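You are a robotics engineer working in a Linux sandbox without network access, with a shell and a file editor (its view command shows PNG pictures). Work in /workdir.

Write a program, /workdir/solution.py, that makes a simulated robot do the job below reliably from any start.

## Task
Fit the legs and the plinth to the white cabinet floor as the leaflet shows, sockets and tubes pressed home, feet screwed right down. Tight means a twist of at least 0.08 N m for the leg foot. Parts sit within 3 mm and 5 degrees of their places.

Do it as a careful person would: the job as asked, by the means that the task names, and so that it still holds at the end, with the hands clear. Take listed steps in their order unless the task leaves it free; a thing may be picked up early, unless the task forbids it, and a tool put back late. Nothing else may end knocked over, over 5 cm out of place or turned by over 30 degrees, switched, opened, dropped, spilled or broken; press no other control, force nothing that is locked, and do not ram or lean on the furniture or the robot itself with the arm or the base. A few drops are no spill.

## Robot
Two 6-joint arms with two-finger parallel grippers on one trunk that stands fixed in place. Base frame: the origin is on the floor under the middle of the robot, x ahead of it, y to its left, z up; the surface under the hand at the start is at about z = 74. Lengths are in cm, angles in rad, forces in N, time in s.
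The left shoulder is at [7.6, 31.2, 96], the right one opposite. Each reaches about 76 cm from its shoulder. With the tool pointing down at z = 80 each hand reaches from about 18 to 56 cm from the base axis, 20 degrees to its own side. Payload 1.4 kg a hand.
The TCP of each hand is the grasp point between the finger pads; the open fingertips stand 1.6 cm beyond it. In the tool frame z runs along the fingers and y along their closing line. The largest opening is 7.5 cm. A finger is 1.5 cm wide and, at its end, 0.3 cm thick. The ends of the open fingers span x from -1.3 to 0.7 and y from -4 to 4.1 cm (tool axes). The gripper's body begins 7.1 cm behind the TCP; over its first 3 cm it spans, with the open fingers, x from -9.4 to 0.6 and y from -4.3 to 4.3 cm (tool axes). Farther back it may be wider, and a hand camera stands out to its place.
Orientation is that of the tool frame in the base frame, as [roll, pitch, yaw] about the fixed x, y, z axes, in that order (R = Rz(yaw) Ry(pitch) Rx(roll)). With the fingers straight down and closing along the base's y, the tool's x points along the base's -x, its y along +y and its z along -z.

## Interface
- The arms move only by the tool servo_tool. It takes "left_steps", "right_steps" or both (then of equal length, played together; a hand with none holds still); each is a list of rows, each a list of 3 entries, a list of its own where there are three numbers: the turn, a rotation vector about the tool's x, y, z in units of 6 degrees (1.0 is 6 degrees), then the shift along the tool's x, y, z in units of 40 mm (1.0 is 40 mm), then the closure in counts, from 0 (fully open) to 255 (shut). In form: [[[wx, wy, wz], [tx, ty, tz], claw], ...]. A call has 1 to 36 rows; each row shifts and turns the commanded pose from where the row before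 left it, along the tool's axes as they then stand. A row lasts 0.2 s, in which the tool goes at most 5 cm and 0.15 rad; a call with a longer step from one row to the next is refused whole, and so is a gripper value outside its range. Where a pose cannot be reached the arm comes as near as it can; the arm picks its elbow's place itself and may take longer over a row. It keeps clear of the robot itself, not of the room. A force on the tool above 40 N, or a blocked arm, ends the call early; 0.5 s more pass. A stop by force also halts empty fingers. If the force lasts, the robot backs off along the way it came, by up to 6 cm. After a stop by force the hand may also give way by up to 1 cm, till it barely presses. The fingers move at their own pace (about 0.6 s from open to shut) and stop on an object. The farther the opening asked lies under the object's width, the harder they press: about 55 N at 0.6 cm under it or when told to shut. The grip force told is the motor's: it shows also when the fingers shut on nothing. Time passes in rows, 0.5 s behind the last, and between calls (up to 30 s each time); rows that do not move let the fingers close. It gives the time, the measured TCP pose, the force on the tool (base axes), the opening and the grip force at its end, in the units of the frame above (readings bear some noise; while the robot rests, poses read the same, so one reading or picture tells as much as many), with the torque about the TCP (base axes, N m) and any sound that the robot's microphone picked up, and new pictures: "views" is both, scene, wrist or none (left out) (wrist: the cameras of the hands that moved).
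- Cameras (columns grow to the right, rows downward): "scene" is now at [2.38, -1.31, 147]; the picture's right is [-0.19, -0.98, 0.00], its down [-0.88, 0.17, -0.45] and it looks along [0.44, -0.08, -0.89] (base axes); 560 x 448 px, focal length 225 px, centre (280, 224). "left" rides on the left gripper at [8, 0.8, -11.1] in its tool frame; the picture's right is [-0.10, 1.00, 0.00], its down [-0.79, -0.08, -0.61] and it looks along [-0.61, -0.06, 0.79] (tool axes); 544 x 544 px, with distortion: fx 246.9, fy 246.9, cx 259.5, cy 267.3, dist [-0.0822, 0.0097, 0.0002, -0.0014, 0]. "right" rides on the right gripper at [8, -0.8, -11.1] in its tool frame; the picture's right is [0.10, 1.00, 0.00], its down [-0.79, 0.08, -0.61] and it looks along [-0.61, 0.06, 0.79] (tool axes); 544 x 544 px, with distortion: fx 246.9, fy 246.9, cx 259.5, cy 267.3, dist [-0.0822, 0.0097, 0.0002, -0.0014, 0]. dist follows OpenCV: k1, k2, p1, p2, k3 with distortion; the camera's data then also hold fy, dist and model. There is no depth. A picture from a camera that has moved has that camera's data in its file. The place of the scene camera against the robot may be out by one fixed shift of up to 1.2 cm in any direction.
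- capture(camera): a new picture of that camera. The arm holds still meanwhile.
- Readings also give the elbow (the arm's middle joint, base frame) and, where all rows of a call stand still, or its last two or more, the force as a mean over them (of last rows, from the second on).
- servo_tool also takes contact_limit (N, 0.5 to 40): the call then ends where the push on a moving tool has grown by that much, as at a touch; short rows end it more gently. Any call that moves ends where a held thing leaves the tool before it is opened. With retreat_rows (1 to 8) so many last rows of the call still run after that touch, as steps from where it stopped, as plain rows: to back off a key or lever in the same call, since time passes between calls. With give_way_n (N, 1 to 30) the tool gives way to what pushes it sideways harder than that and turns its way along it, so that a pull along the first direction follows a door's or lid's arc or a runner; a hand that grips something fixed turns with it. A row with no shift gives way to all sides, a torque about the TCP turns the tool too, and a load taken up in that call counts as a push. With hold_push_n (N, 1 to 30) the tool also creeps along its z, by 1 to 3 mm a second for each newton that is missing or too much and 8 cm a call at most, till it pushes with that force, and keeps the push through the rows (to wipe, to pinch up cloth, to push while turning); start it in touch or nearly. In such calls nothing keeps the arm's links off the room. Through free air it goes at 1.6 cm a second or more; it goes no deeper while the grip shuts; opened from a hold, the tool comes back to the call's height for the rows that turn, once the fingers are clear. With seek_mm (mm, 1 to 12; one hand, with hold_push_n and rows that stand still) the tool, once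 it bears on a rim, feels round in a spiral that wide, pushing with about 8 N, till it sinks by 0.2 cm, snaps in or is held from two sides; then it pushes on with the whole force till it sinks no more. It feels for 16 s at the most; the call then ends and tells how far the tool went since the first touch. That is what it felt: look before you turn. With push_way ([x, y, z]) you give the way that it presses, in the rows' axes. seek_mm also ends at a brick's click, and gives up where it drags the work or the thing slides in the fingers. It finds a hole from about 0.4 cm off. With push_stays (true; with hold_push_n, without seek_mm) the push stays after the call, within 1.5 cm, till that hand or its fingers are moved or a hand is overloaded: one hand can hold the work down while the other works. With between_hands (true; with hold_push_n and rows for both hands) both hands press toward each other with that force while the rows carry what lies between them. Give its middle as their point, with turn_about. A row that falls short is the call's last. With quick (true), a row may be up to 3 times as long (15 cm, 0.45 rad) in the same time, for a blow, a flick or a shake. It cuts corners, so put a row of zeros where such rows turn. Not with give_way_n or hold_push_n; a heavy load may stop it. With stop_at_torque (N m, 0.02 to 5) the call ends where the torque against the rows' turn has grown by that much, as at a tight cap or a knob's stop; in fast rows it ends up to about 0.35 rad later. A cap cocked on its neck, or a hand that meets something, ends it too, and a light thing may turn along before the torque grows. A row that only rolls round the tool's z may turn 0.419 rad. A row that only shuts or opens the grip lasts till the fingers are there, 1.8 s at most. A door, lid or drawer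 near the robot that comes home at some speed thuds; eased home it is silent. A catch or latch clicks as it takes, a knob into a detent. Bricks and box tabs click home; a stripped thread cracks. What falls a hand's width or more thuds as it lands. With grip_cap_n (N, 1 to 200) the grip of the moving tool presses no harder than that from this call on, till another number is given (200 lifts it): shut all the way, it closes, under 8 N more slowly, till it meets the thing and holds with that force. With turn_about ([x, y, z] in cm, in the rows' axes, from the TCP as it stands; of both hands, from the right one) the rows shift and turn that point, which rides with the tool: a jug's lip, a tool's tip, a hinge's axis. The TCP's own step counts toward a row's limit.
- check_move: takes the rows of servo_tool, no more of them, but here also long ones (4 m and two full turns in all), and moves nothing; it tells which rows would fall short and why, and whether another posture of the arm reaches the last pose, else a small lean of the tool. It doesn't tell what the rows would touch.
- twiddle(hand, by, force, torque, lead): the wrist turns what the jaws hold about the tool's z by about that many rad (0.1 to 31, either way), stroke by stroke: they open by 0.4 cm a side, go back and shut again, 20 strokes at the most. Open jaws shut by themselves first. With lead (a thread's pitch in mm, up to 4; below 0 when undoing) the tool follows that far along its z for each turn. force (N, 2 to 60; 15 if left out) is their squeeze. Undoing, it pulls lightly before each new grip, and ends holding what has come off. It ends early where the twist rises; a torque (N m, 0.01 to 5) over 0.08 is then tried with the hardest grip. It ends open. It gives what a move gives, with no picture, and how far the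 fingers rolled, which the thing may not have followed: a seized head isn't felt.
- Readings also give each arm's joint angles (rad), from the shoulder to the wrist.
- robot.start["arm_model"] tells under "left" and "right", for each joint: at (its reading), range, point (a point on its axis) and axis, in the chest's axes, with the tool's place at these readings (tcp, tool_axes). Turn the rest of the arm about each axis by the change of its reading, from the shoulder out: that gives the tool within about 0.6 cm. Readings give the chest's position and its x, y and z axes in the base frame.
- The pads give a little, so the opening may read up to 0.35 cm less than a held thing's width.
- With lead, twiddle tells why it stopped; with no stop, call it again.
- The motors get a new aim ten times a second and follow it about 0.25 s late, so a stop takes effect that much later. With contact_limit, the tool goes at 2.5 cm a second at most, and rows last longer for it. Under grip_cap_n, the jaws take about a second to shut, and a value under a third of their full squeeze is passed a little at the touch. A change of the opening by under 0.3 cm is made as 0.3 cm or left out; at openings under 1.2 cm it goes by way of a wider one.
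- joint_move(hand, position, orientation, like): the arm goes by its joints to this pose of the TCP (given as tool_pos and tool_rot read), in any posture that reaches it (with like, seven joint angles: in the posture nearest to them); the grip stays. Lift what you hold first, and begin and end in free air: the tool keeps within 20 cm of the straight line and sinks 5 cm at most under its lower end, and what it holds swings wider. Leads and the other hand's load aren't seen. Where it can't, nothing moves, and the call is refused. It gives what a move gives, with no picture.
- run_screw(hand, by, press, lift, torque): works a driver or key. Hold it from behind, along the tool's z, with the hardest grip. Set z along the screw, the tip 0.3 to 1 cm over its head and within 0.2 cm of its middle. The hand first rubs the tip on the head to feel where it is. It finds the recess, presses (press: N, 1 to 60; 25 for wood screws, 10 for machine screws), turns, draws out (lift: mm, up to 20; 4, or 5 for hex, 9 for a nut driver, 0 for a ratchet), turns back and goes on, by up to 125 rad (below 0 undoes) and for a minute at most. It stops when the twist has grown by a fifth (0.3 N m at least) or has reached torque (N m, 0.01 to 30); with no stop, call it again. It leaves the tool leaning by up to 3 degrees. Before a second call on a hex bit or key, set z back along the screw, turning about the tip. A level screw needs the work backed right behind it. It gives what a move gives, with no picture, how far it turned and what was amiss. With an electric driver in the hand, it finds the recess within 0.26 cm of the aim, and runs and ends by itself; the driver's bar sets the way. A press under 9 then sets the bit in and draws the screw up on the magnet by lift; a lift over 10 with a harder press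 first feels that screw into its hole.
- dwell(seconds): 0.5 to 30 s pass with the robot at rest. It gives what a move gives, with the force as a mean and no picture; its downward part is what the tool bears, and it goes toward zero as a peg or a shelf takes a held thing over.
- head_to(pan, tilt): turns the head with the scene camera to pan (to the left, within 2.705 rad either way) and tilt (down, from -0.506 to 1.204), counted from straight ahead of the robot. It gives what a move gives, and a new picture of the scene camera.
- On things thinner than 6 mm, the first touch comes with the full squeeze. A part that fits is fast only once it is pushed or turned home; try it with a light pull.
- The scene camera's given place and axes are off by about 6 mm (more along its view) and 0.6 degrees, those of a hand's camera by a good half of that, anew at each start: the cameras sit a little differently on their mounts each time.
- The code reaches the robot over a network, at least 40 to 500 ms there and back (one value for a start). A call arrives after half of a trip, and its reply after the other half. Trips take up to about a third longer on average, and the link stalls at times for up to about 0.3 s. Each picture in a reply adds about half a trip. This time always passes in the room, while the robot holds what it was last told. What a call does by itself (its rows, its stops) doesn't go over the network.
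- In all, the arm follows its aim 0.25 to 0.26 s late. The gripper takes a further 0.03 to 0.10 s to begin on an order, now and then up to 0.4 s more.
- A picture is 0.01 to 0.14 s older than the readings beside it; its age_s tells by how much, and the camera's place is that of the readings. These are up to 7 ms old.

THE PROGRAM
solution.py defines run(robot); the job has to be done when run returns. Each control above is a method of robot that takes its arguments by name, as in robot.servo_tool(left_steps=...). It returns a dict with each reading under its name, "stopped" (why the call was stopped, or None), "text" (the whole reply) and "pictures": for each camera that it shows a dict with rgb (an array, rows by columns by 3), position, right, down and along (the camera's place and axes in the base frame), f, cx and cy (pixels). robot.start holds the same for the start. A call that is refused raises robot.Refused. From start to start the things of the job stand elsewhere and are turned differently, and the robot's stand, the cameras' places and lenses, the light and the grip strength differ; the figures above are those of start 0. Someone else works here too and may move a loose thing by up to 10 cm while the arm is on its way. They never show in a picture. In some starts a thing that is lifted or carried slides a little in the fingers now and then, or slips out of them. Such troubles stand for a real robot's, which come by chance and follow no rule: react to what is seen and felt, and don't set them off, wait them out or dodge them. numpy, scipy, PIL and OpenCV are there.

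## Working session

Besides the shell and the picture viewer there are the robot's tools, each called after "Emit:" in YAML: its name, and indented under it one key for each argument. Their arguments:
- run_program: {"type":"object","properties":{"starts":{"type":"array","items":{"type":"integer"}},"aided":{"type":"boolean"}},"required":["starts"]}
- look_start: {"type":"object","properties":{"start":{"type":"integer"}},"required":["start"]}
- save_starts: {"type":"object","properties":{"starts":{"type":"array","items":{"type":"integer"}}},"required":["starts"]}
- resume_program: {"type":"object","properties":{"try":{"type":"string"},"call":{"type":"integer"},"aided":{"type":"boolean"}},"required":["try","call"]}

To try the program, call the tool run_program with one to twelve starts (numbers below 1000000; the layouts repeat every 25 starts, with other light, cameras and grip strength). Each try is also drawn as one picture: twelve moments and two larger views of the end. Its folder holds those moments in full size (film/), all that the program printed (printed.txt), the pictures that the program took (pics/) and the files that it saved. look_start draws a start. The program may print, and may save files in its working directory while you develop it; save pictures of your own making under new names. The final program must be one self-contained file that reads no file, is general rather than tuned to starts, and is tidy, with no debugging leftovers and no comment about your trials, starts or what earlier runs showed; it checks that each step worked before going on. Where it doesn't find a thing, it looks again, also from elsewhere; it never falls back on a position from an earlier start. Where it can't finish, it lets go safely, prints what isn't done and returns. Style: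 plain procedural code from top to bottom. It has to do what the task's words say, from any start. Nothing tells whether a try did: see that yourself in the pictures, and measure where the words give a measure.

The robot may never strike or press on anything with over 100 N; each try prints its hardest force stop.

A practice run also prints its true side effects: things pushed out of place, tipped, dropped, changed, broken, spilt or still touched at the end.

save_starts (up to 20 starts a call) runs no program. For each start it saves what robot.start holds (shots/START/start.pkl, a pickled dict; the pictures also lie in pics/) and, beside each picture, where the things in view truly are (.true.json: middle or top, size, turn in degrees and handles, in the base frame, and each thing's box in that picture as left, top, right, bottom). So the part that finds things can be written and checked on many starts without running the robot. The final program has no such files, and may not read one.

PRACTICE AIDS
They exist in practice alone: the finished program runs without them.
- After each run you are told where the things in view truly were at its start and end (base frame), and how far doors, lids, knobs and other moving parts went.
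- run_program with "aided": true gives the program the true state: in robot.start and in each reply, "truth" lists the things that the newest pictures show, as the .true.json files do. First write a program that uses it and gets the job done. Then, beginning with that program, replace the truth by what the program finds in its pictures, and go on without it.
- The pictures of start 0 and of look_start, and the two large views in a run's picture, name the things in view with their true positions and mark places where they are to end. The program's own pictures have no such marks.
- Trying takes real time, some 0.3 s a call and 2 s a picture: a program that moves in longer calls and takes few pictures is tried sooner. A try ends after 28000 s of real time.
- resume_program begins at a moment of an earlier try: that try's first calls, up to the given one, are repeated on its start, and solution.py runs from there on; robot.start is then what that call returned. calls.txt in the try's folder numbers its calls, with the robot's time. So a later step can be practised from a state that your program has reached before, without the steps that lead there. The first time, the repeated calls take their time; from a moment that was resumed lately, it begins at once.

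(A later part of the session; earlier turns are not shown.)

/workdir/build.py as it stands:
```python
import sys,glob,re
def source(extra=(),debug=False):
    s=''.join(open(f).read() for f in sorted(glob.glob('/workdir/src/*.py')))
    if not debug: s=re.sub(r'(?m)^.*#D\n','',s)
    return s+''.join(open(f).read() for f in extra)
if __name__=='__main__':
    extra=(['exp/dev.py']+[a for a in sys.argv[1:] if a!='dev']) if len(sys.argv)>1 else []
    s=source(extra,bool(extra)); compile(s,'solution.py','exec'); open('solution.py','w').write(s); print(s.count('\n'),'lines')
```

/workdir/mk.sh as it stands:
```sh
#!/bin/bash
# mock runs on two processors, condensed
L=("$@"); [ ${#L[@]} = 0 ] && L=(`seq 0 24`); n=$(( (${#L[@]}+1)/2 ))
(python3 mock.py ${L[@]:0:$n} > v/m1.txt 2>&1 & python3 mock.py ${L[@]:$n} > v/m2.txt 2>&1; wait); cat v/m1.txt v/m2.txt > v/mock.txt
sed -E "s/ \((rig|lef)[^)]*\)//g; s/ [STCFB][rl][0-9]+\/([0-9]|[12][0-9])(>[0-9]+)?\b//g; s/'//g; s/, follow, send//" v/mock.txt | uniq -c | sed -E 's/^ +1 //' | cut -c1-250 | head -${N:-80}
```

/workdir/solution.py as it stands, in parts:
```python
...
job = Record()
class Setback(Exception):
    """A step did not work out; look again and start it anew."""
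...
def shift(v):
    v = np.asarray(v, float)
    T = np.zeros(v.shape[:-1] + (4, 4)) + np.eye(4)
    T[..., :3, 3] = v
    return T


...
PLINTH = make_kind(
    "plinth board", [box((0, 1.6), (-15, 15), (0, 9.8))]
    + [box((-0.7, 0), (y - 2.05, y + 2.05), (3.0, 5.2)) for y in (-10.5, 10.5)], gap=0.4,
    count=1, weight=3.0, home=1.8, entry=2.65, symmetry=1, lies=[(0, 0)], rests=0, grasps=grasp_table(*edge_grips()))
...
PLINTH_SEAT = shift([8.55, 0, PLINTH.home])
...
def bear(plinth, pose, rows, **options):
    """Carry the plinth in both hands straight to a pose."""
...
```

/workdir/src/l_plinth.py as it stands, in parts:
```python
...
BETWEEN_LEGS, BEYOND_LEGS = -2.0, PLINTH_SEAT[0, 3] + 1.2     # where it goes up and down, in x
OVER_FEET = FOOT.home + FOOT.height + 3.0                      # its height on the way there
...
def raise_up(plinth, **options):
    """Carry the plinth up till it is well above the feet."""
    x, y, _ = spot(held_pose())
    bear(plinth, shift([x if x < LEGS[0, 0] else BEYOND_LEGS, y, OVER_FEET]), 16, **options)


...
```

```bash
cd /workdir; cat src/c_motion.py; cat src/z_run.py
```

```text
# ---------------------------------------------------------------- driving the joints

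def closure(opening):
    return int(np.clip(round(255 * (1 - opening / 7.5)), 0, 255))


def command_rows(last, commands):
    """Turns and shifts of the tool for a run of motor commands, and the command after each; long steps are split up."""
    rows = []
    for command in commands:
        pieces = 1
        while True:
            between = np.linspace(last, command, pieces + 1)
            poses = joint_frames(between)[:, 6]
            steps = inv(poses[:-1]) @ poses[1:]
            turns = Rotation.from_matrix(steps[:, :3, :3]).as_rotvec()
            if norm(turns, axis=1).max() < 0.145 and norm(spot(steps), axis=1).max() < 4.8:
                break
            pieces += 1
        rows += zip((turns / (6 * DEG)).tolist(), (spot(steps) / 4).tolist(), between[1:])
        last = command
    return rows


def take_up_command(arm):
    """Set the commanded pose, which strays from its reckoning over many rows, to where the tool is."""
    command = np.clip(arm.motor, LOWEST, HIGHEST)
    T = arm.root @ joint_frames(command)[6]
    try:
        reply = job.robot.joint_move(
            hand=arm.name, position=spot(T).tolist(), like=arm.reply[arm.name + "_joint angles"],
            orientation=Rotation.from_matrix(T[:3, :3]).as_euler("xyz").tolist())
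    except job.robot.Refused:
        print('    refused')  #D
        return
    arm.command, arm.effort = command, np.zeros(6)
    read_arm(arm, reply)


def harmless(stop, arm, aim):
    """Whether a stop came only from the arm's trailing its aim, or from fingers that were to hold nothing."""
    trailing = "blocked" in stop and "on something" not in stop
    return (trailing or ("left the tool" in stop and not arm.load)) and abs(aim - arm.motor).max() < 0.15


def play(moves, picture=False):
    """Send each of these arms its run of motor commands; the runs are played together."""
    while any(map(len, moves.values())):
        runs = {arm: command_rows(arm.command, np.clip(commands, LOWEST, HIGHEST)) for arm, commands in moves.items()}
        count = max(map(len, runs.values()))
        for rows in runs.values():
            rows += [([0, 0, 0], [0, 0, 0], rows[-1][2])] * (count - len(rows))
        steps = {arm.name + "_steps": [[w, t, arm.claw] for w, t, _ in rows[:36]] for arm, rows in runs.items()}
        reply = job.robot.servo_tool(**steps, views="wrist" if picture and count <= 36 else "none",
                                     grip_cap_n=job.squeeze)
        job.heard += str(reply.get("heard") or "")
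        stop = reply["stopped"]
        done = min([count, 36] + [int(row) for row in re.findall(r"in row (\d+)", stop or "")])
        if stop or "out of reach" in reply["text"]: stop_note(reply, count)  #D
        for arm, rows in runs.items():
            arm.command = rows[done - 1][2]
            read_arm(arm, reply)
            trace(arm, rows[:36])  #D
            if stop:
                arm.command = arm.motor
            if stop or "out of reach" in reply["text"]:
                take_up_command(arm)
        if stop and not all(harmless(stop, arm, rows[done - 1][2]) for arm, rows in runs.items()):
            raise Setback(f"a move was {stop}")
        moves = {arm: [command for _, _, command in rows[done:]] for arm, rows in runs.items()}


def send(arm, commands, picture=False):
    play({arm: commands}, picture)


def motor_command(arm, q, way, effort):
    """The command that brings the joints to q, moving them this way against their friction."""
    torque = weight_torque(q) - effort
    lag = FRICTION + LOAD_FRICTION * abs(torque) + np.where(way > 0, arm.lag[0], arm.lag[1])
    return q - arm.errors[:6] - arm.errors[18:24] * torque + way * (lag + arm.errors[24:]) + effort / STIFFNESS


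def effort_for(arm, q, force, point=(0, 0, 1)):
    """Joint torques that bear the load and press down at a point of the tool, as far as they may."""
    effort = (arm.thrust - force * Z) @ shoulder_pose(arm)[:3, :3] @ joint_rates(q, point)[:3] / 100
    effort /= max(abs(effort / STIFFNESS).max() / MOST_LEAD, 1)
    if arm.load:
        effort += joint_rates(q, spot(arm.grip, arm.load.kind.middle))[2] * arm.load.kind.weight / 100
    return effort


def path_commands(arm, path, rest, press=0):
    """Motor commands from a run's first posture on, and how far each joint goes at last without turning back."""
    commands, last, run = [], path[0], np.zeros(6)
    for q in list(path[1:]) + [path[-1]] * rest:
        step = (q - last) * (abs(q - last) > 1e-4)
        last, run = q, np.where(step * run < 0, step, run + step)
        arm.effort = effort_for(arm, q, press)
        commands.append(motor_command(arm, q, np.sign(run), arm.effort) + DAMPING * step / ROW_TIME)
    return np.array(commands), run


def follow_together(paths, rest=2, picture=False, press=0):
    """Take each of these arms along its run of postures, one a row: through free air, or pressing down."""
    runs = {arm: path_commands(arm, np.vstack([arm.q, path]), rest, press) for arm, path in paths.items()}
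    play({arm: commands for arm, (commands, _) in runs.items()}, picture)
    for arm, (_, run) in runs.items() if rest >= 2 and not press else ():
        short = np.clip((paths[arm][-1] - arm.q) * np.sign(run), -0.01, 0.01)
        telling = (abs(run) > 0.008) | (short > 0)
        arm.lag = np.clip(arm.lag + 0.5 * short * telling * np.array([run > 0, run < 0]), -0.02, 0.02)


def follow(arm, path, **options):
    follow_together({arm: path}, **options)


def eased(rows):
    """Shares of a way, row by row, that start and end gently."""
    t = np.arange(1, rows + 1) / rows
    return t * t * (3 - 2 * t)


def straight_path(arm, goal, rows):
    start = tool_pose(arm)
    path = posture(arm, nudged(start, np.outer(eased(rows), step_to(start, goal))), 0.0)
    if np.isnan(path[-1]).any():
        raise Setback("a pose is out of reach")
    return path[~np.isnan(path).any(1)]


def nearest_path(arm, goal, rows):
    """Straight to a tool pose; where that is beyond easy reach, the hand turns a little rather than fall short."""
    low, high = LOWEST + arm.errors[:6], HIGHEST + arm.errors[:6]
    low[2] = STRETCHED - 0.2
    start, path = tool_pose(arm), [np.clip(arm.q, low, high)]
    for T in nudged(start, np.outer(eased(rows), step_to(start, goal))):
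        path.append(least_squares(lambda q: step_to(tool_pose(arm, q), T) * [1, 1, 1, 3, 3, 3],
                                  path[-1], bounds=(low, high)).x)
    return np.array(path[1:])


def upward_path(arm, rise, way=Z):
    """Up by this much; the fingers slant outward rather than the arm should stretch."""
    start, path = tool_pose(arm), [arm.q]
    slants = np.outer(np.arange(0, 45, 0.5) * DEG, unit(np.cross(spot(start) - spot(arm.shoulder), Z)))
    for lift in eased(int(rise / 1.2) + 2) * rise:
        postures = posture(arm, nudged(shift(lift * way) @ start, np.c_[0 * slants, slants]), -0.03)
        path += list(postures[postures[:, 2] > min(arm.q[2], STRETCHED) - 0.01][:1])


def land(arm, goal, beyond=0.0, height=1.2):
    """Come down exactly on a tool pose from a height, and aim this far beyond it.

    The hand halts half way, with every joint on its way there, to see how far they lag.
    """
    q, above = posture(arm, shift(np.outer([0, height], Z)) @ goal, 0)
    if np.isnan(q + above).any():
        raise Setback("a pose is out of reach")
    way = np.where(q < above, -1, 1)
    run_up = way * np.maximum(RUN_UP - abs(q - above), 0)
    approach = q - np.outer([1, 0.85, 0.65, 0.5, 0.45], q - above) - np.outer([1, 0.8, 0.5, 0.33, 0.25], run_up)
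    for _ in range(2):
        hop = upward_path(arm, max(goal[2, 3] + 0.85 * height - tool_pose(arm)[2, 3], 0))
        shares = eased(int(norm(spot(tool_pose(arm, hop[-1])) - spot(goal) - 0.85 * height * Z) / 0.8) + 2)
        follow(arm, np.vstack([hop[2:], hop[-1] + np.outer(shares, approach[0] - hop[-1]), approach]))
        if np.all((arm.q - q) * way < 0.15 * RUN_UP):
            break
    heights = np.r_[height / 3, height / 4, np.arange(height / 8, -beyond, -0.3), -beyond]
    path = posture(arm, shift(np.outer(heights, Z)) @ goal, -0.05)
    send(arm, path[~np.isnan(path[:, 0])] + arm.command - arm.q)


def close_in(arm, goal):
    """Make up for what a landing fell short by, as it does far out."""
    for _ in range(2):
        short = norm(spot(goal) - spot(tool_pose(arm)))
        if short > 1.6:
            raise Setback("something is in the way of the fingers")
        if short > 0.3:
            print('    short', mmdeg(step_to(goal, tool_pose(arm))))  #D
            send(arm, [arm.command + 0.8 * (posture(arm, goal, 0) - arm.q)] * 2)


def swing_path(start, goal):
    poses = joint_frames(np.linspace(start, goal, 9))[:, 6]
    steps = np.array([step_to(a, b) for a, b in zip(poses, poses[1:])])
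    rows = int(max(8 * norm(steps[:, :3], axis=1).max() / 4.0, 8 * norm(steps[:, 3:], axis=1).max() / 0.125,
                   abs(goal - start).max() / 0.16)) + 3
    speeds = np.minimum(np.minimum(np.arange(1, rows + 1), np.arange(rows, 0, -1) - 0.3), 3)
    return start + np.outer(np.cumsum(speeds) / speeds.sum(), goal - start)


def set_fingers(arm, opening, rows=2, picture=False):
    arm.claw = closure(opening)
    send(arm, [arm.command] * rows, picture)


# ---------------------------------------------------------------- the job

def seated(kind, leg):
    return next((thing for thing in job.things if thing.kind is kind and thing.seat == leg), None)


def steps_left():
    return [(kind, leg) for kind in SMALL_PARTS + [PLINTH] for leg in range(kind.count)
            if not (seated(kind, leg) and seated(kind, leg).fast)]


def fit_part(kind, leg):
    if kind is PLINTH:
        return fit_plinth()
    skill, finish = {SOCKET: (set_socket, press_home), TUBE: (set_tube, press_home),
                     CLIP: (set_clip, press_home), FOOT: (set_foot, screw_down)}[kind]
    job.heard = ""
    thing = seated(kind, leg) or set_part(kind, leg, skill)
    if not thing.fast:
        finish(thing)


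def sunk(arm):
    """Whether the load has already gone into a seat."""
    kind, place = arm.load.kind, spot(load_pose(arm))
    return norm((LEGS - place)[:, :2], axis=1).min() < 0.6 and place[2] < kind.home + kind.entry - 0.3


def free_hands():
    """Let go safely of whatever the hands hold, and draw them up."""
    job.squeeze = 200
    for arm in job.arms:
        arm.thrust = 0
        if arm.opening < 0.12:
            arm.load = None
        if arm.load and sunk(arm):
            let_go(arm, HOVER + 4)
        elif arm.load:
            set_aside(arm)
        elif job.bench and not parked(arm):
            set_fingers(arm, arm.opening + 1.0, 3)
            follow(arm, upward_path(arm, max(14 - tool_pose(arm)[2, 3], 0)), rest=0)


def recover(kind, leg, thorough):
    """After a setback: free the hands and find out anew where things are."""
    busy = [arm for arm in job.arms if not parked(arm)]
    place = spot(tool_pose(busy[0])) if busy else LEGS[leg]
    for arm in busy:
        arm.shunned.append(arm.motor)
    free_hands()
    if kind is PLINTH:
        if missing(PLINTH) or thorough:
            job.things = [thing for thing in job.things if thing.kind is not PLINTH]
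            views = [scene_view()]
            look_at(place * [1, 1, 0] + plane_grid(*[np.arange(-12, 13, 6)] * 2, 3).reshape(-1, 3), Z, 32, views, 3)
            pose = find_plinth(views)
            job.things += [] if pose is None else [make_thing(PLINTH, pose)]
        return
    views = []
    if not seated(kind, leg) and norm((place - LEGS[leg])[:2]) < 6:
        job.things = [thing for thing in job.things if thing.seat is not None or norm((middle(thing) - LEGS[leg])[:2]) > 3]
        look_at(LEGS[[leg]] + (kind.home + kind.height) * Z, Z, 14, views, 2)
        job.things.append(make_thing(kind, seats(kind, leg)[0]))
        job.things[-1].fast = kind is not FOOT and "snap" in job.heard
        below = seated(SOCKET if kind is TUBE else TUBE, leg)
        if not inspect(job.things[-1], leg, views) and below and "pop" in job.heard and not inspect(below, leg, views):
            raise Setback(f"the {below.kind.name} has come off")
    if not seated(kind, leg):
        if missing(kind):
            survey(views, place, 14)
        if missing(kind) or thorough:
            survey(views + [scene_view()])
        if thorough:
            make_way(loose(kind))


def persist(kind, leg):
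    """Work at one step till another one is due. Each setback brings a fresh look and a plan that may be tighter."""
    for arm in job.arms:
        arm.shunned = []
    for attempt in range(10):
        job.leeway = min(0.4 + 0.1 * attempt, 0.8)
        try:
            if attempt:
                recover(kind, leg, thorough=attempt % 3 == 0)
            fit_part(kind, leg)
        except Setback as why:
            print(f"Setback with {kind.name} {leg + 1}: {why}")
        if steps_left()[:1] != [(kind, leg)]:
            return True
    return False


def work():
    for _ in range(len(steps_left()) + 6):
        if not steps_left() or not persist(*steps_left()[0]):
            break
    steps = steps_left()
    for _ in range(3):
        try:
            if steps:
                free_hands()
            for arm in job.arms:
                park(arm)
        except Setback as why:
            print(f"Setback in clearing the hands: {why}")
    print("Not done: " + ", ".join(f"{kind.name} {leg + 1}" for kind, leg in steps) if steps else "All parts are fitted.")


def run(robot):
    robot = Spy(robot)  #D
    vars(job).update(robot=robot, things=[], bench=[], whites={}, heard="", squeeze=200, rakings=0, leeway=0.4,
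                     dice=np.random.default_rng(0))
    job.arms = [make_arm("left", 1), make_arm("right", -1)]
    for _ in range(3):
        try:
            first_look()
        except Setback as why:
            print(f"Setback in looking round: {why}")
        else:
            return work()
    print("Not done: no part is fitted.")
```

```bash
cd /workdir; cat src/k_job.py; grep -n "HIT\|bear" mock.py
```

```text
# ---------------------------------------------------------------- the steps of the job

FIRM_PRESS = [6, 14, 20, 25, 29, 32]
FIRM_TWIST = 0.15                                              # N m, beyond the wrist's own friction


def seats(kind, leg):
    return shift(LEGS[leg] + kind.home * Z) @ turn(Z, np.arange(kind.symmetry) * 2 * np.pi / kind.symmetry)


def feel_in(arm, goal, depth, force):
    """Set the load on its seat again and again, till a push sinks it by this depth.

    The place of a tube's lower end is least certain across the fingers' closing line.
    """
    kind, misses, strays = arm.load.kind, [], [np.zeros(3)]
    rim, across = shift(kind.entry * Z) @ goal, np.cross(tool_pose(arm)[:3, 1], Z)
    stretch = np.eye(3) + (kind is TUBE) * (0.3 * np.eye(3) + np.outer(across, across))
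    for attempt in range(1, 25):
        aim = best_aim(misses, stretch) - np.mean(strays[-3:], 0)
        land(arm, shift(aim) @ rim @ inv(arm.grip), 0.25)
        miss = step_to(rim, load_pose(arm))[:3] * [1, 1, 0]
        if norm(miss - aim) > 1.5:
            raise Setback(f"something is in the way of the {kind.name}")
        strays.append(np.clip(miss - aim, -0.6, 0.6))
        push(arm, [force / 2, force, force], spot(arm.grip), shift(miss - 1.5 * depth * Z) @ rim @ inv(arm.grip))
        print('    land', (best_aim(misses, stretch)[:2] * 10).round(1), (miss[:2] * 10).round(1), mmdeg(step_to(rim, load_pose(arm))), versus(kind, rim) * DEV.pics, job.heard)  #D
        misses.append(step_to(rim, load_pose(arm))[:3])
        if misses[-1][2] < -depth:
            return
        push(arm, [force / 3, 0], spot(arm.grip))
        if attempt % 4 == 0:
            follow(arm, upward_path(arm, 1.5), picture=True)
            arm.grip = arm.first_grip
            look_in_hand(arm)
    raise Setback(f"the {kind.name} does not go onto its seat")


def press(arm, pose, point, forces):
    """Press a point of the tool down toward a pose, harder and harder, till a part snaps in."""
    force = forces[0] / 2
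    for harder in forces:
        miss = step_to(pose, tool_pose(arm))
        if "snap" in job.heard or miss[2] < -0.6 or norm(miss[:2]) > 1.0:
            break
        try:
            push(arm, [(force + harder) / 2, harder, harder], point, shift(miss[:3] * [1, 1, 0]) @ pose)
        except Setback:
            print('    stopped')  #D
            return
        print(f'    {harder}N', mmdeg(step_to(pose, tool_pose(arm))), job.heard, arm.reply[arm.name + '_force'][2], arm.opening)  #D
        force = harder
    push(arm, [force / 2, 1, 0], point)


def press_in_grip(arm, goal, forces):
    press(arm, goal @ inv(arm.grip), spot(arm.grip), forces)
    return "snap" in job.heard


def set_socket(arm, goal):
    feel_in(arm, goal, 0.2, 14)
    return press_in_grip(arm, goal, [21])


def set_tube(arm, goal):
    feel_in(arm, goal, 0.5, 4)
    return press_in_grip(arm, goal, [10, 16, 20, 24])


def set_clip(arm, goal):
    """Slide a clip down its tube by short stages. Where it catches it is not forced: let go, it comes free."""
    feel_in(arm, goal, 0.5, 3)
    for height in np.linspace(CLIP.entry - 0.5, -0.1, 8)[1:]:
        follow(arm, straight_path(arm, shift(height * Z) @ goal @ inv(arm.grip), 3), rest=1, press=2)
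        print('    stage', round(height, 1), mmdeg(step_to(goal, load_pose(arm))), arm.reply[arm.name + '_force'][2])  #D
        if step_to(goal, load_pose(arm))[2] > height + 0.7:
            break
    push(arm, [1, 0], spot(arm.grip))
    return True


def set_foot(arm, goal):
    feel_in(arm, goal, 0.55, 3)
    push(arm, [1, 0], spot(arm.grip))
    return False


def inspect(thing, leg, views):
    """See that a part sits on its seat, and how deep. If it is askew or upside down it counts as loose, else as lost."""
    kind = thing.kind
    seat = max(seats(kind, leg), key=lambda seat: seat[:3, 0] @ thing.pose[:3, 0])
    plays = [(0.07, 1.5)] + [(0.15, 6 if kind is TUBE else 10)] * (kind in (TUBE, FOOT) and not thing.fast)
    fits = [fit(view, kind, shift(height * Z) @ seat, spread([aside, aside, 0.3], [tilt, tilt, 4]), [thing])
            for view, height, (aside, tilt) in product(views, np.arange(0, kind.entry, 0.6), plays)]
    doubts = [0.015 * lean(pose) / DEG + 0.08 * thing.fast * abs(pose[2, 3] - kind.home) - share + (share < 0.45)
              for pose, share in fits]
    pose, share = fits[np.argmin(doubts)] if fits else (seat, 0)
    print(f'  SET {kind.name} {leg} fast {thing.fast} v{DEV.n - 1} {share:.2f}', mmdeg(step_to(seat, pose)), versus(kind, seat))  #D
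    if share < 0.45:
        job.things.remove(thing)
        return False
    thing.fast = thing.fast and pose[2, 3] < kind.home + (0.6 if "snap" in job.heard else 0.3)
    thing.pose = seat if thing.fast else pose
    askew = lean(pose) > 5 * DEG and (kind is TUBE or (kind is FOOT and pose[2, 3] > FOOT.home + 1.0))
    thing.seat = leg if thing.fast or not (upside_down(thing, views) or askew) else None
    return thing.seat == leg


def set_part(kind, leg, skill):
    """Bring a loose part onto its seat, let go of it and see that it sits there."""
    if kind is TUBE:
        secure_last_tube()
    arm, goal = bring(kind, seats(kind, leg))
    thing = arm.load
    thing.fast = skill(arm, goal)
    let_go(arm, HOVER + 4 * (kind is CLIP))
    if not inspect(thing, leg, [hand_view(arm)]):
        raise Setback(f"the {kind.name} does not sit on its seat")
    return thing


def press_home(thing):
    """Press a socket by its plate, or a tube or a clip by its rim, with both fingertips till it is home."""
    kind = thing.kind
    height, passing, opening, forces = {SOCKET: (1.25, 4.7, 4.7, FIRM_PRESS), TUBE: (TUBE.height, 2.55, 2.55, FIRM_PRESS),
                                        CLIP: (1.6, 5.0, 3.5, [4, 7, 10])}[kind]
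    around, slant = (a.ravel() * DEG for a in np.meshgrid(np.arange(0, 360, 10), np.arange(-50, 51, 5)))
    tips = np.c_[np.clip(-5 * slant, -0.6, 0.5), 0 * slant, 0 * slant + 1.55]
    poses = shift(spot(thing.pose, height * Z)) @ turn(Z, around) @ turn(Y, slant) @ DOWN @ shift(-tips)
    drawbacks = 4 * slant ** 2 + 20 * (kind is CLIP) * np.sin(around) ** 4
    costs = np.array([with_crowding(strain(arm, poses, HOVER) + drawbacks + parked(arm), arm, poses, passing,
                                    all_but(thing)) for arm in job.arms])
    if np.isinf(costs.min()):
        raise Setback("the fingertips don't reach")
    a, best = np.unravel_index(costs.argmin(), costs.shape)
    arm, rise, snapped, job.heard = job.arms[a], HOVER + 4 * (kind is CLIP), "snap" in job.heard, ""
    travel(arm, shift(rise * Z) @ poses[best], rest=0)
    set_fingers(arm, passing, picture=kind is TUBE)
    aim, home = poses[best], shift((kind.home - thing.pose[2, 3]) * Z) @ poses[best]
    if kind is TUBE and not inspect(thing, thing.seat, [hand_view(arm)]):
        raise Setback("the leg tube does not sit right")
    print(f'  tips slant {slant[best] / DEG:.0f} mouth {thing.mouth:.1f}')  #D
    for _ in range(5):
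        land(arm, shift(0.3 * Z) @ aim)
        aside = spot(inv(poses[best]) @ tool_pose(arm))[1]
        if abs(aside) < 0.12:
            break
        aim = aim @ shift(-0.6 * aside * Y)
    if opening != passing:
        set_fingers(arm, opening, 3)
    press(arm, home, tips[best], forces)
    arm.claw = closure(passing)
    follow(arm, upward_path(arm, rise), picture=True)
    thing.presses += 1
    thing.fast = snapped or "snap" in job.heard or kind is CLIP or thing.presses > 2
    if inspect(thing, thing.seat, [hand_view(arm)]) and thing.pose[2, 3] > kind.home + kind.entry - 0.2:
        thing.seat = None
    if not thing.fast or thing not in job.things:
        raise Setback(f"the {kind.name} has not gone home")


def plan_stroke(foot):
    """The arm, its grasp and the angles of the longest easy stroke that turns a foot clockwise."""
    angles = np.arange(36) * -10 * DEG
    best = Record(merit=0)
    for arm, slant in product(job.arms, np.arange(-40, 51, 5) * DEG):
        grasp = shift(2.8 * Z) @ turn(Y, -slant) @ DOWN @ shift([0.3, 0, -0.4])
        poses = shift(spot(foot.pose)) @ turn(Z, angles) @ grasp
        costs = strain(arm, shift((FOOT.home - foot.pose[2, 3]) * Z) @ poses, 4.0)
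        costs = with_crowding(costs, arm, poses, 7.0, all_but(foot))
        for first, count in product(range(36), range(4, 21)):
            span = np.take(costs, range(first, first + count), mode="wrap")
            merit = (count - 1) / (count + 6) / (1 + 0.1 * span.max() + 0.1 * span.mean() + 0.05 * parked(arm))
            if merit > best.merit:
                best = Record(merit=merit, arm=arm, grasp=grasp, angles=angles[first] + angles[[0, count - 1]])
    if not best.merit:
        raise Setback("no hand can turn the foot")
    return best.arm, best.grasp, best.angles


def stroke_path(arm, place, grasp, first, last, lead=0.0):
    """Postures that take a grasp round a foot from one angle to another, rising by lead in each turn."""
    speeds = np.minimum(*[np.arange(1, abs(first - last) / 0.13 + 4)[::way] for way in (1, -1)]).clip(0, 3)
    turned = (last - first) * np.r_[0, np.cumsum(speeds) / speeds.sum()]
    path = posture(arm, shift(np.outer(turned / (2 * np.pi) * lead, Z)) @ place @ turn(Z, first + turned) @ grasp, -0.1)
    if np.isnan(path).any():
        raise Setback("a pose is out of reach")
    return path


def screw_down(foot):
    """Turn a foot stroke by stroke, till it is right down and has twice withstood a firm twist.

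    The fingers squeeze only as hard as that takes: they slip well before they could lever the leg out.
    """
    arm, grasp, (first, last) = plan_stroke(foot)
    print(f'  stroke {arm.name} slant {lean(grasp @ DOWN) / DEG:.0f} span {(first - last) / DEG:.0f}')  #D
    ready_fingers(arm, 6.5)
    place = shift(LEGS[foot.seat] + foot.pose[2, 3] * Z)
    start, withstood, free_twists = min(first, last + angle_left(foot)), 0, []
    travel(arm, shift(2.7 * Z) @ place @ turn(Z, start) @ grasp)
    land(arm, place @ turn(Z, start) @ grasp, height=2.5)
    job.squeeze = 9
    for _ in range(int(8 * 2 * np.pi / (first - last))):
        set_fingers(arm, 0, 4)
        a = step_to(place @ turn(Z, start) @ grasp, tool_pose(arm)), arm.opening, arm.reply[arm.name + '_grip_force']  #D
        try:
            follow(arm, stroke_path(arm, place, grasp, start, last, PITCH), rest=1, press=3)
            twist = arm.reply[arm.name + "_moment"][2]
        except Setback:
            twist = np.inf
        b = step_to(place @ turn(Z, last) @ grasp, tool_pose(arm)), arm.opening, twist, round((start - last) / DEG)  #D
        set_fingers(arm, 6.5, 2)
        take_up_command(arm)
        start = min(first, last + angle_left(foot, start - last))
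        follow(arm, stroke_path(arm, place, grasp, last, start), picture=True)
        pose, share = fit(hand_view(arm), FOOT, place, spread([0.05, 0.05, 0.3], [1, 1, 0]), [foot])
        print(f'    v{DEV.n - 1} shut', mmdeg(a[0])[:-15], *a[1:], 'end', mmdeg(b[0]), *b[1:], f'z {pose[2, 3]:.2f} {share:.2f}', versus(FOOT, pose))  #D
        if share < 0.35:
            job.things.remove(foot)
            raise Setback("the leg foot is not in its tube")
        foot.pose = place = shift(LEGS[foot.seat] + pose[2, 3] * Z)
        if pose[2, 3] > FOOT.home + 0.18:
            free_twists.append(twist)
        elif twist > np.median(free_twists[-5:] or 0.1) + FIRM_TWIST:
            withstood += 1
        elif pose[2, 3] < FOOT.home + 0.11:
            job.squeeze = min(job.squeeze + 3, 24)
        if withstood == 2:
            job.squeeze, foot.fast = 200, True
            follow(arm, upward_path(arm, HOVER), rest=0)
            return
    raise Setback("the leg foot does not get tight")


def angle_left(foot, turned=0.0):
    """How far a foot has yet to be turned, with a good bit to spare."""
    return max((foot.pose[2, 3] - FOOT.home) / PITCH * 2 * np.pi - turned, 0) + 50 * DEG


11:    elif 'Setback' in s or 'HIT' in s or 'DETOUR' in s or s.startswith('Not'): out.append('\n   '+s)
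25:            if g0.min()<-.15 and not {'bear','press','drag_nearer'}&set(by) or g.min()<-.15 and 'travel' in by: print('HIT',th[g.argmin()].kind.name,g.min().round(1),by)
```

```bash
cd /workdir; cp -r src src_bak17; sed -i "s/{'bear','press','drag_nearer'}/{'bear','carry','press','drag_nearer'}/" mock.py; cat mock.py; python3 build.py dev; time ./mk.sh 7 16 19 32 8 9 10 12
```

```text
import build,pickle,json,time,sys,glob,builtins,traceback
exec(build.source(['exp/dev.py'],True))
V='-v' in sys.argv
out=[]
def print(*a):
    s=' '.join(map(str,a))
    if V: builtins.print(s)
    elif s.startswith('take'): w=s.split(); out.append(w[2][0].upper()+w[-7][0]+w[-5]+'/'+w[-1])
    elif 'hover slant' in s: out[-1]+='>'+s.split()[2]
    elif 'stroke' in s or 'fork' in s or 'drag' in s: out.append('('+' '.join(w[:3] for w in s.split()[1:] if w not in('slant','span','cost'))+')')
    elif 'Setback' in s or 'HIT' in s or 'DETOUR' in s or s.startswith('Not'): out.append('\n   '+s)
DAMPING=DAMPING*0
def motor_command(arm,q,way,effort): return q-arm.errors[:6]
def true_angles(arm,errors): return arm.motor+errors[:6]
def play(moves,picture=False):
    for arm,c in moves.items():
        c=np.array(c); assert np.isfinite(c).all()
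        c=np.clip(c,LOWEST,HIGHEST); DEV.clock+=(.2*len(command_rows(arm.command,c))+.75)/len(moves)
        arm.opening=arm.width-.08 if arm.load else 7.5*(1-arm.claw/255)
        if job.squeeze==20: arm.opening=max(arm.opening,arm.width)
        if arm.claw<255 or arm.load:
            th=job.things+job.bench; g=arm_gaps(arm,c+arm.errors[:6],arm.opening,th,bool(arm.load)).min(1)
            g0=arm_gaps(arm,c+arm.errors[:6],arm.opening,th).min(1)
            by=[f.name for f in traceback.extract_stack()[-6:-1]]
            if g0.min()<-.15 and not {'bear','carry','press','drag_nearer'}&set(by) or g.min()<-.15 and 'travel' in by: print('HIT',th[g.argmin()].kind.name,g.min().round(1),by)
        arm.command=arm.motor=c[-1]; arm.q=true_angles(arm,arm.errors)
        if 'press' in [f.name for f in traceback.extract_stack()] and (not arm.load or '-t' not in sys.argv): job.heard+='snap'
def take_up_command(arm): pass
def holds(arm): return True
def hand_view(arm): return None
def close_look(arm,thing): return True
def look_in_hand(arm): pass
def judge_mouth(*a): return False
def survey(*a): pass
def scene_view(): pass
def look_at(*a): pass
def fit(view,kind,pose,spread,ignore=()):
    pose=pose.copy()
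    if kind is FOOT:
        pose[2,3]=9.6 if ignore[0].seat is None else max(pose[2,3]-.15,FOOT.home)
        for a in job.arms: a.reply[a.name+'_moment']=[0,0,.3*(pose[2,3]==FOOT.home)]
    else: pose[2,3]=kind.home
    return pose,.8
def plinth_note(*a): pass
def square_clip(c): pass
def see_plinth(p): p.pose=shift(Z*max(1.8-p.pose[2,3],0))@p.pose
def setup(s):
    th={}
    for f in glob.glob(f'shots/{s%25}/pics/*.true.json'):
        for t in json.load(open(f))['things']: th[(t['name'],tuple(t['centre']))]=t
    pl=[t for t in th.values() if t['name']=='plinth board'][0];F=np.array([pl['centre'][0]+.5,pl['centre'][1]+41.6,74])
    vars(job).update(robot=SimpleNamespace(start=pickle.load(open(f'shots/{s%25}/start.pkl','rb')),Refused=KeyError),heard='',rakings=0,squeeze=200,dice=np.random.default_rng(0),base=shift(-F));job.arms=[make_arm('left',1),make_arm('right',-1)]
    rng=np.random.default_rng(s)
    for a in job.arms:
        a.shoulder=shift(-F)@a.root; a.errors[:12]+=rng.normal(size=12)*ERROR_SPREAD[:12]*np.r_[np.ones(6),.3,.3,.3,.5,.5,.5]
        a.q=rest_posture(a);a.motor=a.command=a.q-a.errors[:6]
    job.things=[true_thing(t,F) for t in th.values() if t['name'] in KINDS];job.bench=true_bench(F);DEV.clock=0
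    for t in loose(FOOT):
        if lean(t.pose)>.1:
            d=middle(t)-[-8,-28.5,0];k=abs(d[:2]).argmax();a=np.arctan2(*(np.eye(2)[k]*np.sign(d[k]))[::-1])+(s>=25)*rng.normal()*.5
            t.pose=shift(middle(t)*[1,1,0])@turn(Z,a)@resting(FOOT,(58,0))[0]
    return F
if __name__=='__main__':
    for s in [int(a) for a in sys.argv[1:] if a[0]!='-'] or range(25):
        F=setup(s);out.clear();t0=time.time();n=[len(loose(k)) for k in SMALL_PARTS]
        try: work()
        except Exception: out.append('\n'+traceback.format_exc()[-700:])
        builtins.print(s,F[:2],n if n!=[4,4,2,4] else '',' '.join(out),'%.0fs/%.0f'%(time.time()-t0,DEV.clock),flush=True)
2805 lines
7 [ 54.5 -14. ]  (leg tub [20 24. 2.] by [-4 3.] tur -46 60 ope 0.0 20) () Tl50/30 (leg tub [24 33. 2.] by [-4 -2. tur 0 65 ope 0.0 32) () (leg tub [22 33. 2.] by [-5 -1. tur 49 55 ope 0.0 19) () (pli cli [ 20. -36 2.] by [-7 2.] tur 0 52 ope 0.0 17)
16 [ 54.5 -14. ]  (leg tub [18 35. 2.] by [-7 1.] tur -71 55 ope 0.0 11) () (pli cli [ 23. -25 2.] by [-7 -2. tur 0 60 ope 0.0 8) () 
   HIT block -0.2 [set_part, bring, take, follow, follow_together] 22s/1275
19 [ 54.5 -14. ]  (leg tub [24 44. 2.] by [-4 2.] tur -40 55 ope 0.0 26) () (pli cli [ 25. -24 2.] by [-9 -3. tur 0 60 ope 0.0 71) () Cr50/36 31s/1401
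32 [ 54.5 -14. ]  (leg tub [20 24. 2.] by [-4 3.] tur -46 55 ope 0.0 17) () (leg tub [26 34. 2.] by [-3 -1. tur 0 70 ope 0.0 34) () (leg tub [25 34. 2.] by [-4 -2. tur 0 65 ope 0.0 31) () (leg tub [23 33. 2.] by [-5 -1. tur 50 55 ope 0.0 18) () (pli 
8 [44.5 -4. ]  20s/1403
9 [ 39.5 -14. ]  26s/1273
10 [39.5  1. ]  24s/1369
12 [ 39.5 -19. ] [4, 4, 2, 3] 
     10    Setback with leg foot 4: there is no leg foot that can be taken 
   Not done: leg foot 4, plinth board 1 18s/1052
real	2m1.327s
user	3m31.979s
sys	0m4.849s
```

```bash
cd /workdir; grep -o "^[0-9]* \[[^]]*\]\|(\(lef\|rig\) [0-9]* [0-9]* 1\.[0-9][^)]*)\|Setback.*\|Not done.*" v/mock.txt | tr '\n' ' ' | cut -c1-1500; echo; cat exp/e25.py; cat exp/dev.py | head -120
```

```text
7 [ 54.5 -14. ] (rig 32 60 1.1 8.3) (lef 18 70 1.5 4.9) 16 [ 54.5 -14. ] (rig 32 60 1.1 8.7) (lef 18 70 1.5 4.8) 19 [ 54.5 -14. ] (rig 30 60 1.1 7.5) (lef 15 70 1.9 4.6) 32 [ 54.5 -14. ] (rig 30 60 1.1 7.4) (lef 15 70 1.9 4.4) 8 [44.5 -4. ] (rig 7 50 1.9 2.3) (lef 7 50 1.9 2.2) 9 [ 39.5 -14. ] (rig 7 45 1.9 2.4) (lef 0 45 1.9 1.8) 10 [39.5  1. ] (rig 0 40 1.9 1.8) (lef 0 40 1.9 1.7) 12 [ 39.5 -19. ] Setback with leg foot 4: there is no leg foot that can be taken  Setback with leg foot 4: there is no leg foot that can be taken  Setback with leg foot 4: there is no leg foot that can be taken  Setback with leg foot 4: there is no leg foot that can be taken  Setback with leg foot 4: there is no leg foot that can be taken  Setback with leg foot 4: there is no leg foot that can be taken  Setback with leg foot 4: there is no leg foot that can be taken  Setback with leg foot 4: there is no leg foot that can be taken  Setback with leg foot 4: there is no leg foot that can be taken  Setback with leg foot 4: there is no leg foot that can be taken  Not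 done: leg foot 4, plinth board 1 18s/1052 

import traceback
def run(robot):
    global AWKWARD
    restore(robot, '042_start108', 103)
    try:
        DEV.most = 8; DEV.limit = 1100
        print('hardship', [hardship(p, np.eye(4)) for p in loose(FOOT)])
        free_hands()
        AWKWARD = 0.0
        try:
            make_way(loose(FOOT))
        except Setback as why:
            print('Setback in make_way', why)
        AWKWARD = 20.0
        print('plinth now', [(p.pose[:3, 3].round(1), round(np.degrees(np.arctan2(p.pose[1, 0], p.pose[0, 0])))) for p in loose(PLINTH)])
        print('hardship', [hardship(p, np.eye(4)) for p in loose(FOOT)])
        work()
    except Exception:
        print(traceback.format_exc()[-900:])

# ======== dev harness
import pickle, time, os, sys, types
sys.modules['rec'] = types.ModuleType('rec'); sys.modules['rec'].Record = Record; Record.__module__ = 'rec'
np.set_printoptions(precision=2, suppress=True, linewidth=200)
DEV = SimpleNamespace(all={}, stats=[], n=0, tag='', truth=[], F=None, clock=0, calls=0, pics=False, limit=1500, setbacks=0, most=9)
class Spy:
    def __init__(s, r):
        s.r = r; s.start = r.start; s.Refused = r.Refused; s.note(r.start)
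    def note(s, out):
        if 'clock' in out: DEV.clock = out['clock']
        if out.get('truth') is not None:
            DEV.truth = out['truth']
            for t in DEV.truth: DEV.all[t['name'], tuple(t['centre'])] = t
            for t in DEV.truth:
                if DEV.F is None and t['name'] == 'plinth board': DEV.F = np.array([t['centre'][0] + .5, t['centre'][1] + 41.6, 74])
    def __getattr__(s, k):
        f = getattr(s.r, k)
        def g(**kw):
            DEV.calls += 1
            if DEV.calls > DEV.limit or DEV.setbacks > DEV.most: raise RuntimeError('dev limit')
            out = f(**kw); s.note(out)
            for key in out:
                if 'sound' in key or 'heard' in key: out[key] in ('snap',None) or print(f'      {key}: {out[key]}')
            return out
        return g
def truth(name):
    return [(np.array(t['centre']) - DEV.F, t['yaw'], t['tilt']) for t in DEV.truth if name in t['name']]
def near_truth(name, p):
    L = truth(name)
    return min(L, key=lambda t: norm(t[0] - p)) if L else None
class Light(pickle.Pickler):
    def reducer_override(s, o):
        if isinstance(o, Record) and hasattr(o, 'edges') and o.name != 'table': return Record, (), dict(name=o.name)
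        return NotImplemented
def dump(view):
    d = dict(rgb=view.rgb.astype(np.uint8), pose=view.pose, lens=view.lens, dist=view.dist, tag=DEV.tag, truth=DEV.truth, F=DEV.F, call=DEV.calls)
    if view.arm: d.update(hand=view.arm.name, tool=view.tool, opening=view.arm.opening, holes=view.holes)
    d['job'] = {k: v for k, v in vars(job).items() if k != 'robot'}
    keep = [a.reply for a in job.arms]
    for a in job.arms: a.reply = {k: v for k, v in a.reply.items() if k != 'pictures'}
    for a in job.arms:
        if hasattr(a, 'sample_view'): a.sample_view.free = a.sample_view.free.astype(np.uint8)
    Light(open(f'v{DEV.n:03d}.pkl', 'wb')).dump(d); view.n = DEV.n; DEV.n += 1
    for a, r in zip(job.arms, keep): a.reply = r
_hand_view = hand_view
def hand_view(arm):
    v = _hand_view(arm); dump(v); return v
import builtins
_log = []
def print(*a):
    DEV.setbacks += str(a[0]).startswith('Setback') if a else 0
    if not _log: _log.append(open('log.txt', 'w'))
    builtins.print(f'{DEV.calls:4d} {DEV.clock:4.0f}', *a, file=_log[0], flush=True)
def restore(robot, run, n):
    import glob
    d = pickle.load(open(sorted(glob.glob(f'/workdir/runs/{run}*'))[-1] + f'/v{n:03d}.pkl', 'rb'))
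    DEV.F = d['F']; DEV.calls = d['call']; DEV.n = n + 1
    job.leeway = 0.4; vars(job).update(d['job']); job.robot = Spy(robot)
    return rekind()
def rekind():
    kinds = {k.name: k for k in globals().values() if isinstance(k, SimpleNamespace) and hasattr(k, 'edges') and hasattr(k, 'name')}
    for t in job.things + job.bench + [a.load for a in job.arms if a.load]: t.kind = kinds.get(t.kind.name, t.kind)
    return job.arms
KINDS = {k.name: k for k in (SOCKET, TUBE, CLIP, FOOT, PLINTH)}
def true_thing(t, F):
    k = KINDS[t['name']]; c = np.array(t['centre']) - F; yaw = t['yaw']; tilt = t['tilt']
    if k is TUBE and tilt > 45: yaw += 180
    if k is CLIP: yaw += 90
    if k is PLINTH: yaw += 90
    return make_thing(k, shift(c) @ turn(Z, yaw * DEG) @ turn(Y, (tilt if tilt > 8 else 0) * DEG) @ shift(-k.middle))
def true_bench(F):
    return [make_thing(k, np.eye(4)) for k in (make_kind('table',[box((-22,48),(-65,65),(-3,0))],gap=4), FLOOR, STOPS)] + [make_thing(TRUNK, shift(-F)),make_thing(BLOCK,shift([-8,-28.5,0])),make_thing(RACK,shift([-.5,-41.15,0])@turn(Z,-90*DEG))]
def true_goals(kind, leg):
    if kind is PLINTH: return shift([8.6, 0, kind.home])[None]
    return shift(LEGS[leg] + kind.home * Z) @ turn(Z, np.arange(kind.symmetry) * 2 * np.pi / kind.symmetry)
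def mmdeg(d): return '[%s | %s]' % (' '.join('%.1f' % x for x in d[:3] * 10), ' '.join('%.1f' % x for x in d[3:] / DEG))
def versus(kind, P):
    c = spot(P, kind.middle); t = near_truth(kind.name, c) if DEV.F is not None else None
    return '' if t is None else '<%s y%.0f t%.0f/%.0f>' % (' '.join('%.1f' % x for x in (c - t[0]) * 10), t[1], t[2], lean(P) / DEG)
def guess_note(found, peak, best, others, strict):
    c = spot(best.pose, best.kind.middle)
    if not DEV.all: return
    t = min(DEV.all.values(), key=lambda t: norm(t['centre'] - DEV.F - c)); d = c - t['centre'] + DEV.F
    good = t['name'] == best.kind.name and norm(d) < 1 and (abs(lean(best.pose) / DEG - t['tilt']) < 20 or best.kind is TUBE)
    DEV.stats.append((good, best.kind.name, best.merit, best.edges, best.area, others[0].merit))
    if good != found and (found or not strict): print('   guess BAD', found, c.round(), t['name'], t['tilt'], d.round(1), 'pk%.2f' % peak, ' | '.join('%s%.0f %.0f/%.0f e%.0f' % (g.kind.name.split()[1], lean(g.pose) / DEG, g.merit, g.area, g.edges) for g in [best] + others[:2]))
def true_mouth(P):
    c = spot(P, TUBE.middle); L = [t for t in DEV.all.values() if t['name'] == 'leg tube']
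    if not L: return 0
    t = min(L, key=lambda t: norm(t['centre'] - DEV.F - c))
    return np.sign(true_thing(t, DEV.F).pose[:3, 2] @ P[:3, 2])
def mouth_note(view, pose):
    u, f, d = view.uneven; del view.uneven
    open('mouth.txt', 'a').write('%d %.3f %.2f %.0f %d %.0f %.0f\n' % (true_mouth(pose) * np.sign(f), u, abs(f), d, getattr(view, 'n', -1), *spot(pose, TUBE.middle)[:2]))
def survey_note():
    print('SURVEY v%d' % (DEV.n - 1), [len(loose(k)) for k in SMALL_PARTS + [PLINTH]], 'mouth', np.array([t.mouth * (true_mouth(t.pose) or 1) for t in loose(TUBE)]), [(b.kind.name[:3], *spot(b.pose)[:2].round().tolist()) for b in job.bench[4:]], job.bench[0].kind.low[:2])
_tr = []
def trace(arm, rows):
    if not _tr: _tr.append(open('trace.pk', 'wb'))
    r = arm.reply
    pickle.dump(dict(call=DEV.calls, t=DEV.clock, hand=arm.name, commands=np.array([q for _, _, q in rows]), claw=arm.claw, motor=arm.motor, q=arm.q, effort=arm.effort, lag=arm.lag, tool=tool_pose(arm), opening=arm.opening, text=r['text'], force=r[arm.name + '_force'], moment=r[arm.name + '_moment'], grip=r[arm.name + '_grip_force'], truth=r.get('truth'), by=[f.name for f in __import__('traceback').extract_stack()[-7:-2]]), _tr[0]); _tr[0].flush()
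def plinth_note(plinth, pose):
    print('    bear', spot(pose), mmdeg(step_to(pose, plinth.pose)), [a.opening for a in job.arms], [a.reply[a.name + '_force'][1] for a in job.arms])
def route_note(arm, goal, detour, best, opening):
    if len(detour) > 2:
        th = job.things + job.bench; s = ''
        if best[1] is not None:
            g = arm_gaps(arm, best[1], opening, th, bool(arm.load)); p = spot(tool_pose(arm, best[1]))
            w = np.minimum(*(g[:, [e]] + 0.2 * norm(p - p[e], axis=1) for e in (0, -1))); d = g - np.minimum(w - .2, 2); i, j = np.unravel_index(d.argmin(), d.shape)
            s = '%s gap %.1f at %d/%d' % (th[i].kind.name, g[i, j], j, len(p))
        print('  DETOUR', arm.name, '%.1f' % best[0], s, spot(tool_pose(arm)).round(), spot(tool_pose(arm, goal)).round(), arm.q.round(1), goal.round(1))
def stop_note(reply, count):
    print('    STOP', count, ' '.join(l for l in reply['text'].split('\n') if 'stopped' in l or 'reach' in l).replace('; the commanded pose is now the measured one', '').replace('approached as far as the arm can', '')[:130])
_run = run
def run(robot):
    try: _run(robot)
    except Exception: print(__import__('traceback').format_exc()[-1500:])
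```

```bash
cd /workdir; cat build.py | head -50; cat > exp/e26.py <<'EOF'

_hook_on, _tries = hook_on, []
def hook_on(plinth):
    _tries.append(1)
    mode = int(abs(job.robot.start['left_tool_pos'][0]) * 100) % 3
    if len(_tries) > 1 or mode == 0:
        return _hook_on(plinth)
    raise_up(plinth, picture=True)
    if mode == 2:
        bear(plinth, shift([BEYOND_LEGS, 0, OVER_FEET]), 16, picture=True)
        bear(plinth, shift([1.2, 0, 2.4 + PLINTH.entry]) @ PLINTH_SEAT, 12, picture=True)
    raise Setback(f"exercise {mode}")
EOF
python3 build.py exp/e26.py; tail -20 solution.py
```

```text
import sys,glob,re
def source(extra=(),debug=False):
    s=''.join(open(f).read() for f in sorted(glob.glob('/workdir/src/*.py')))
    if not debug: s=re.sub(r'(?m)^.*#D\n','',s)
    return s+''.join(open(f).read() for f in extra)
if __name__=='__main__':
    extra=(['exp/dev.py']+[a for a in sys.argv[1:] if a!='dev']) if len(sys.argv)>1 else []
    s=source(extra,bool(extra)); compile(s,'solution.py','exec'); open('solution.py','w').write(s); print(s.count('\n'),'lines')
2817 lines
            s = '%s gap %.1f at %d/%d' % (th[i].kind.name, g[i, j], j, len(p))
        print('  DETOUR', arm.name, '%.1f' % best[0], s, spot(tool_pose(arm)).round(), spot(tool_pose(arm, goal)).round(), arm.q.round(1), goal.round(1))
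def stop_note(reply, count):
    print('    STOP', count, ' '.join(l for l in reply['text'].split('\n') if 'stopped' in l or 'reach' in l).replace('; the commanded pose is now the measured one', '').replace('approached as far as the arm can', '')[:130])
_run = run
def run(robot):
    try: _run(robot)
    except Exception: print(__import__('traceback').format_exc()[-1500:])

_hook_on, _tries = hook_on, []
def hook_on(plinth):
    _tries.append(1)
    mode = int(abs(job.robot.start['left_tool_pos'][0]) * 100) % 3
    if len(_tries) > 1 or mode == 0:
        return _hook_on(plinth)
    raise_up(plinth, picture=True)
    if mode == 2:
        bear(plinth, shift([BEYOND_LEGS, 0, OVER_FEET]), 16, picture=True)
        bear(plinth, shift([1.2, 0, 2.4 + PLINTH.entry]) @ PLINTH_SEAT, 12, picture=True)
    raise Setback(f"exercise {mode}")
```

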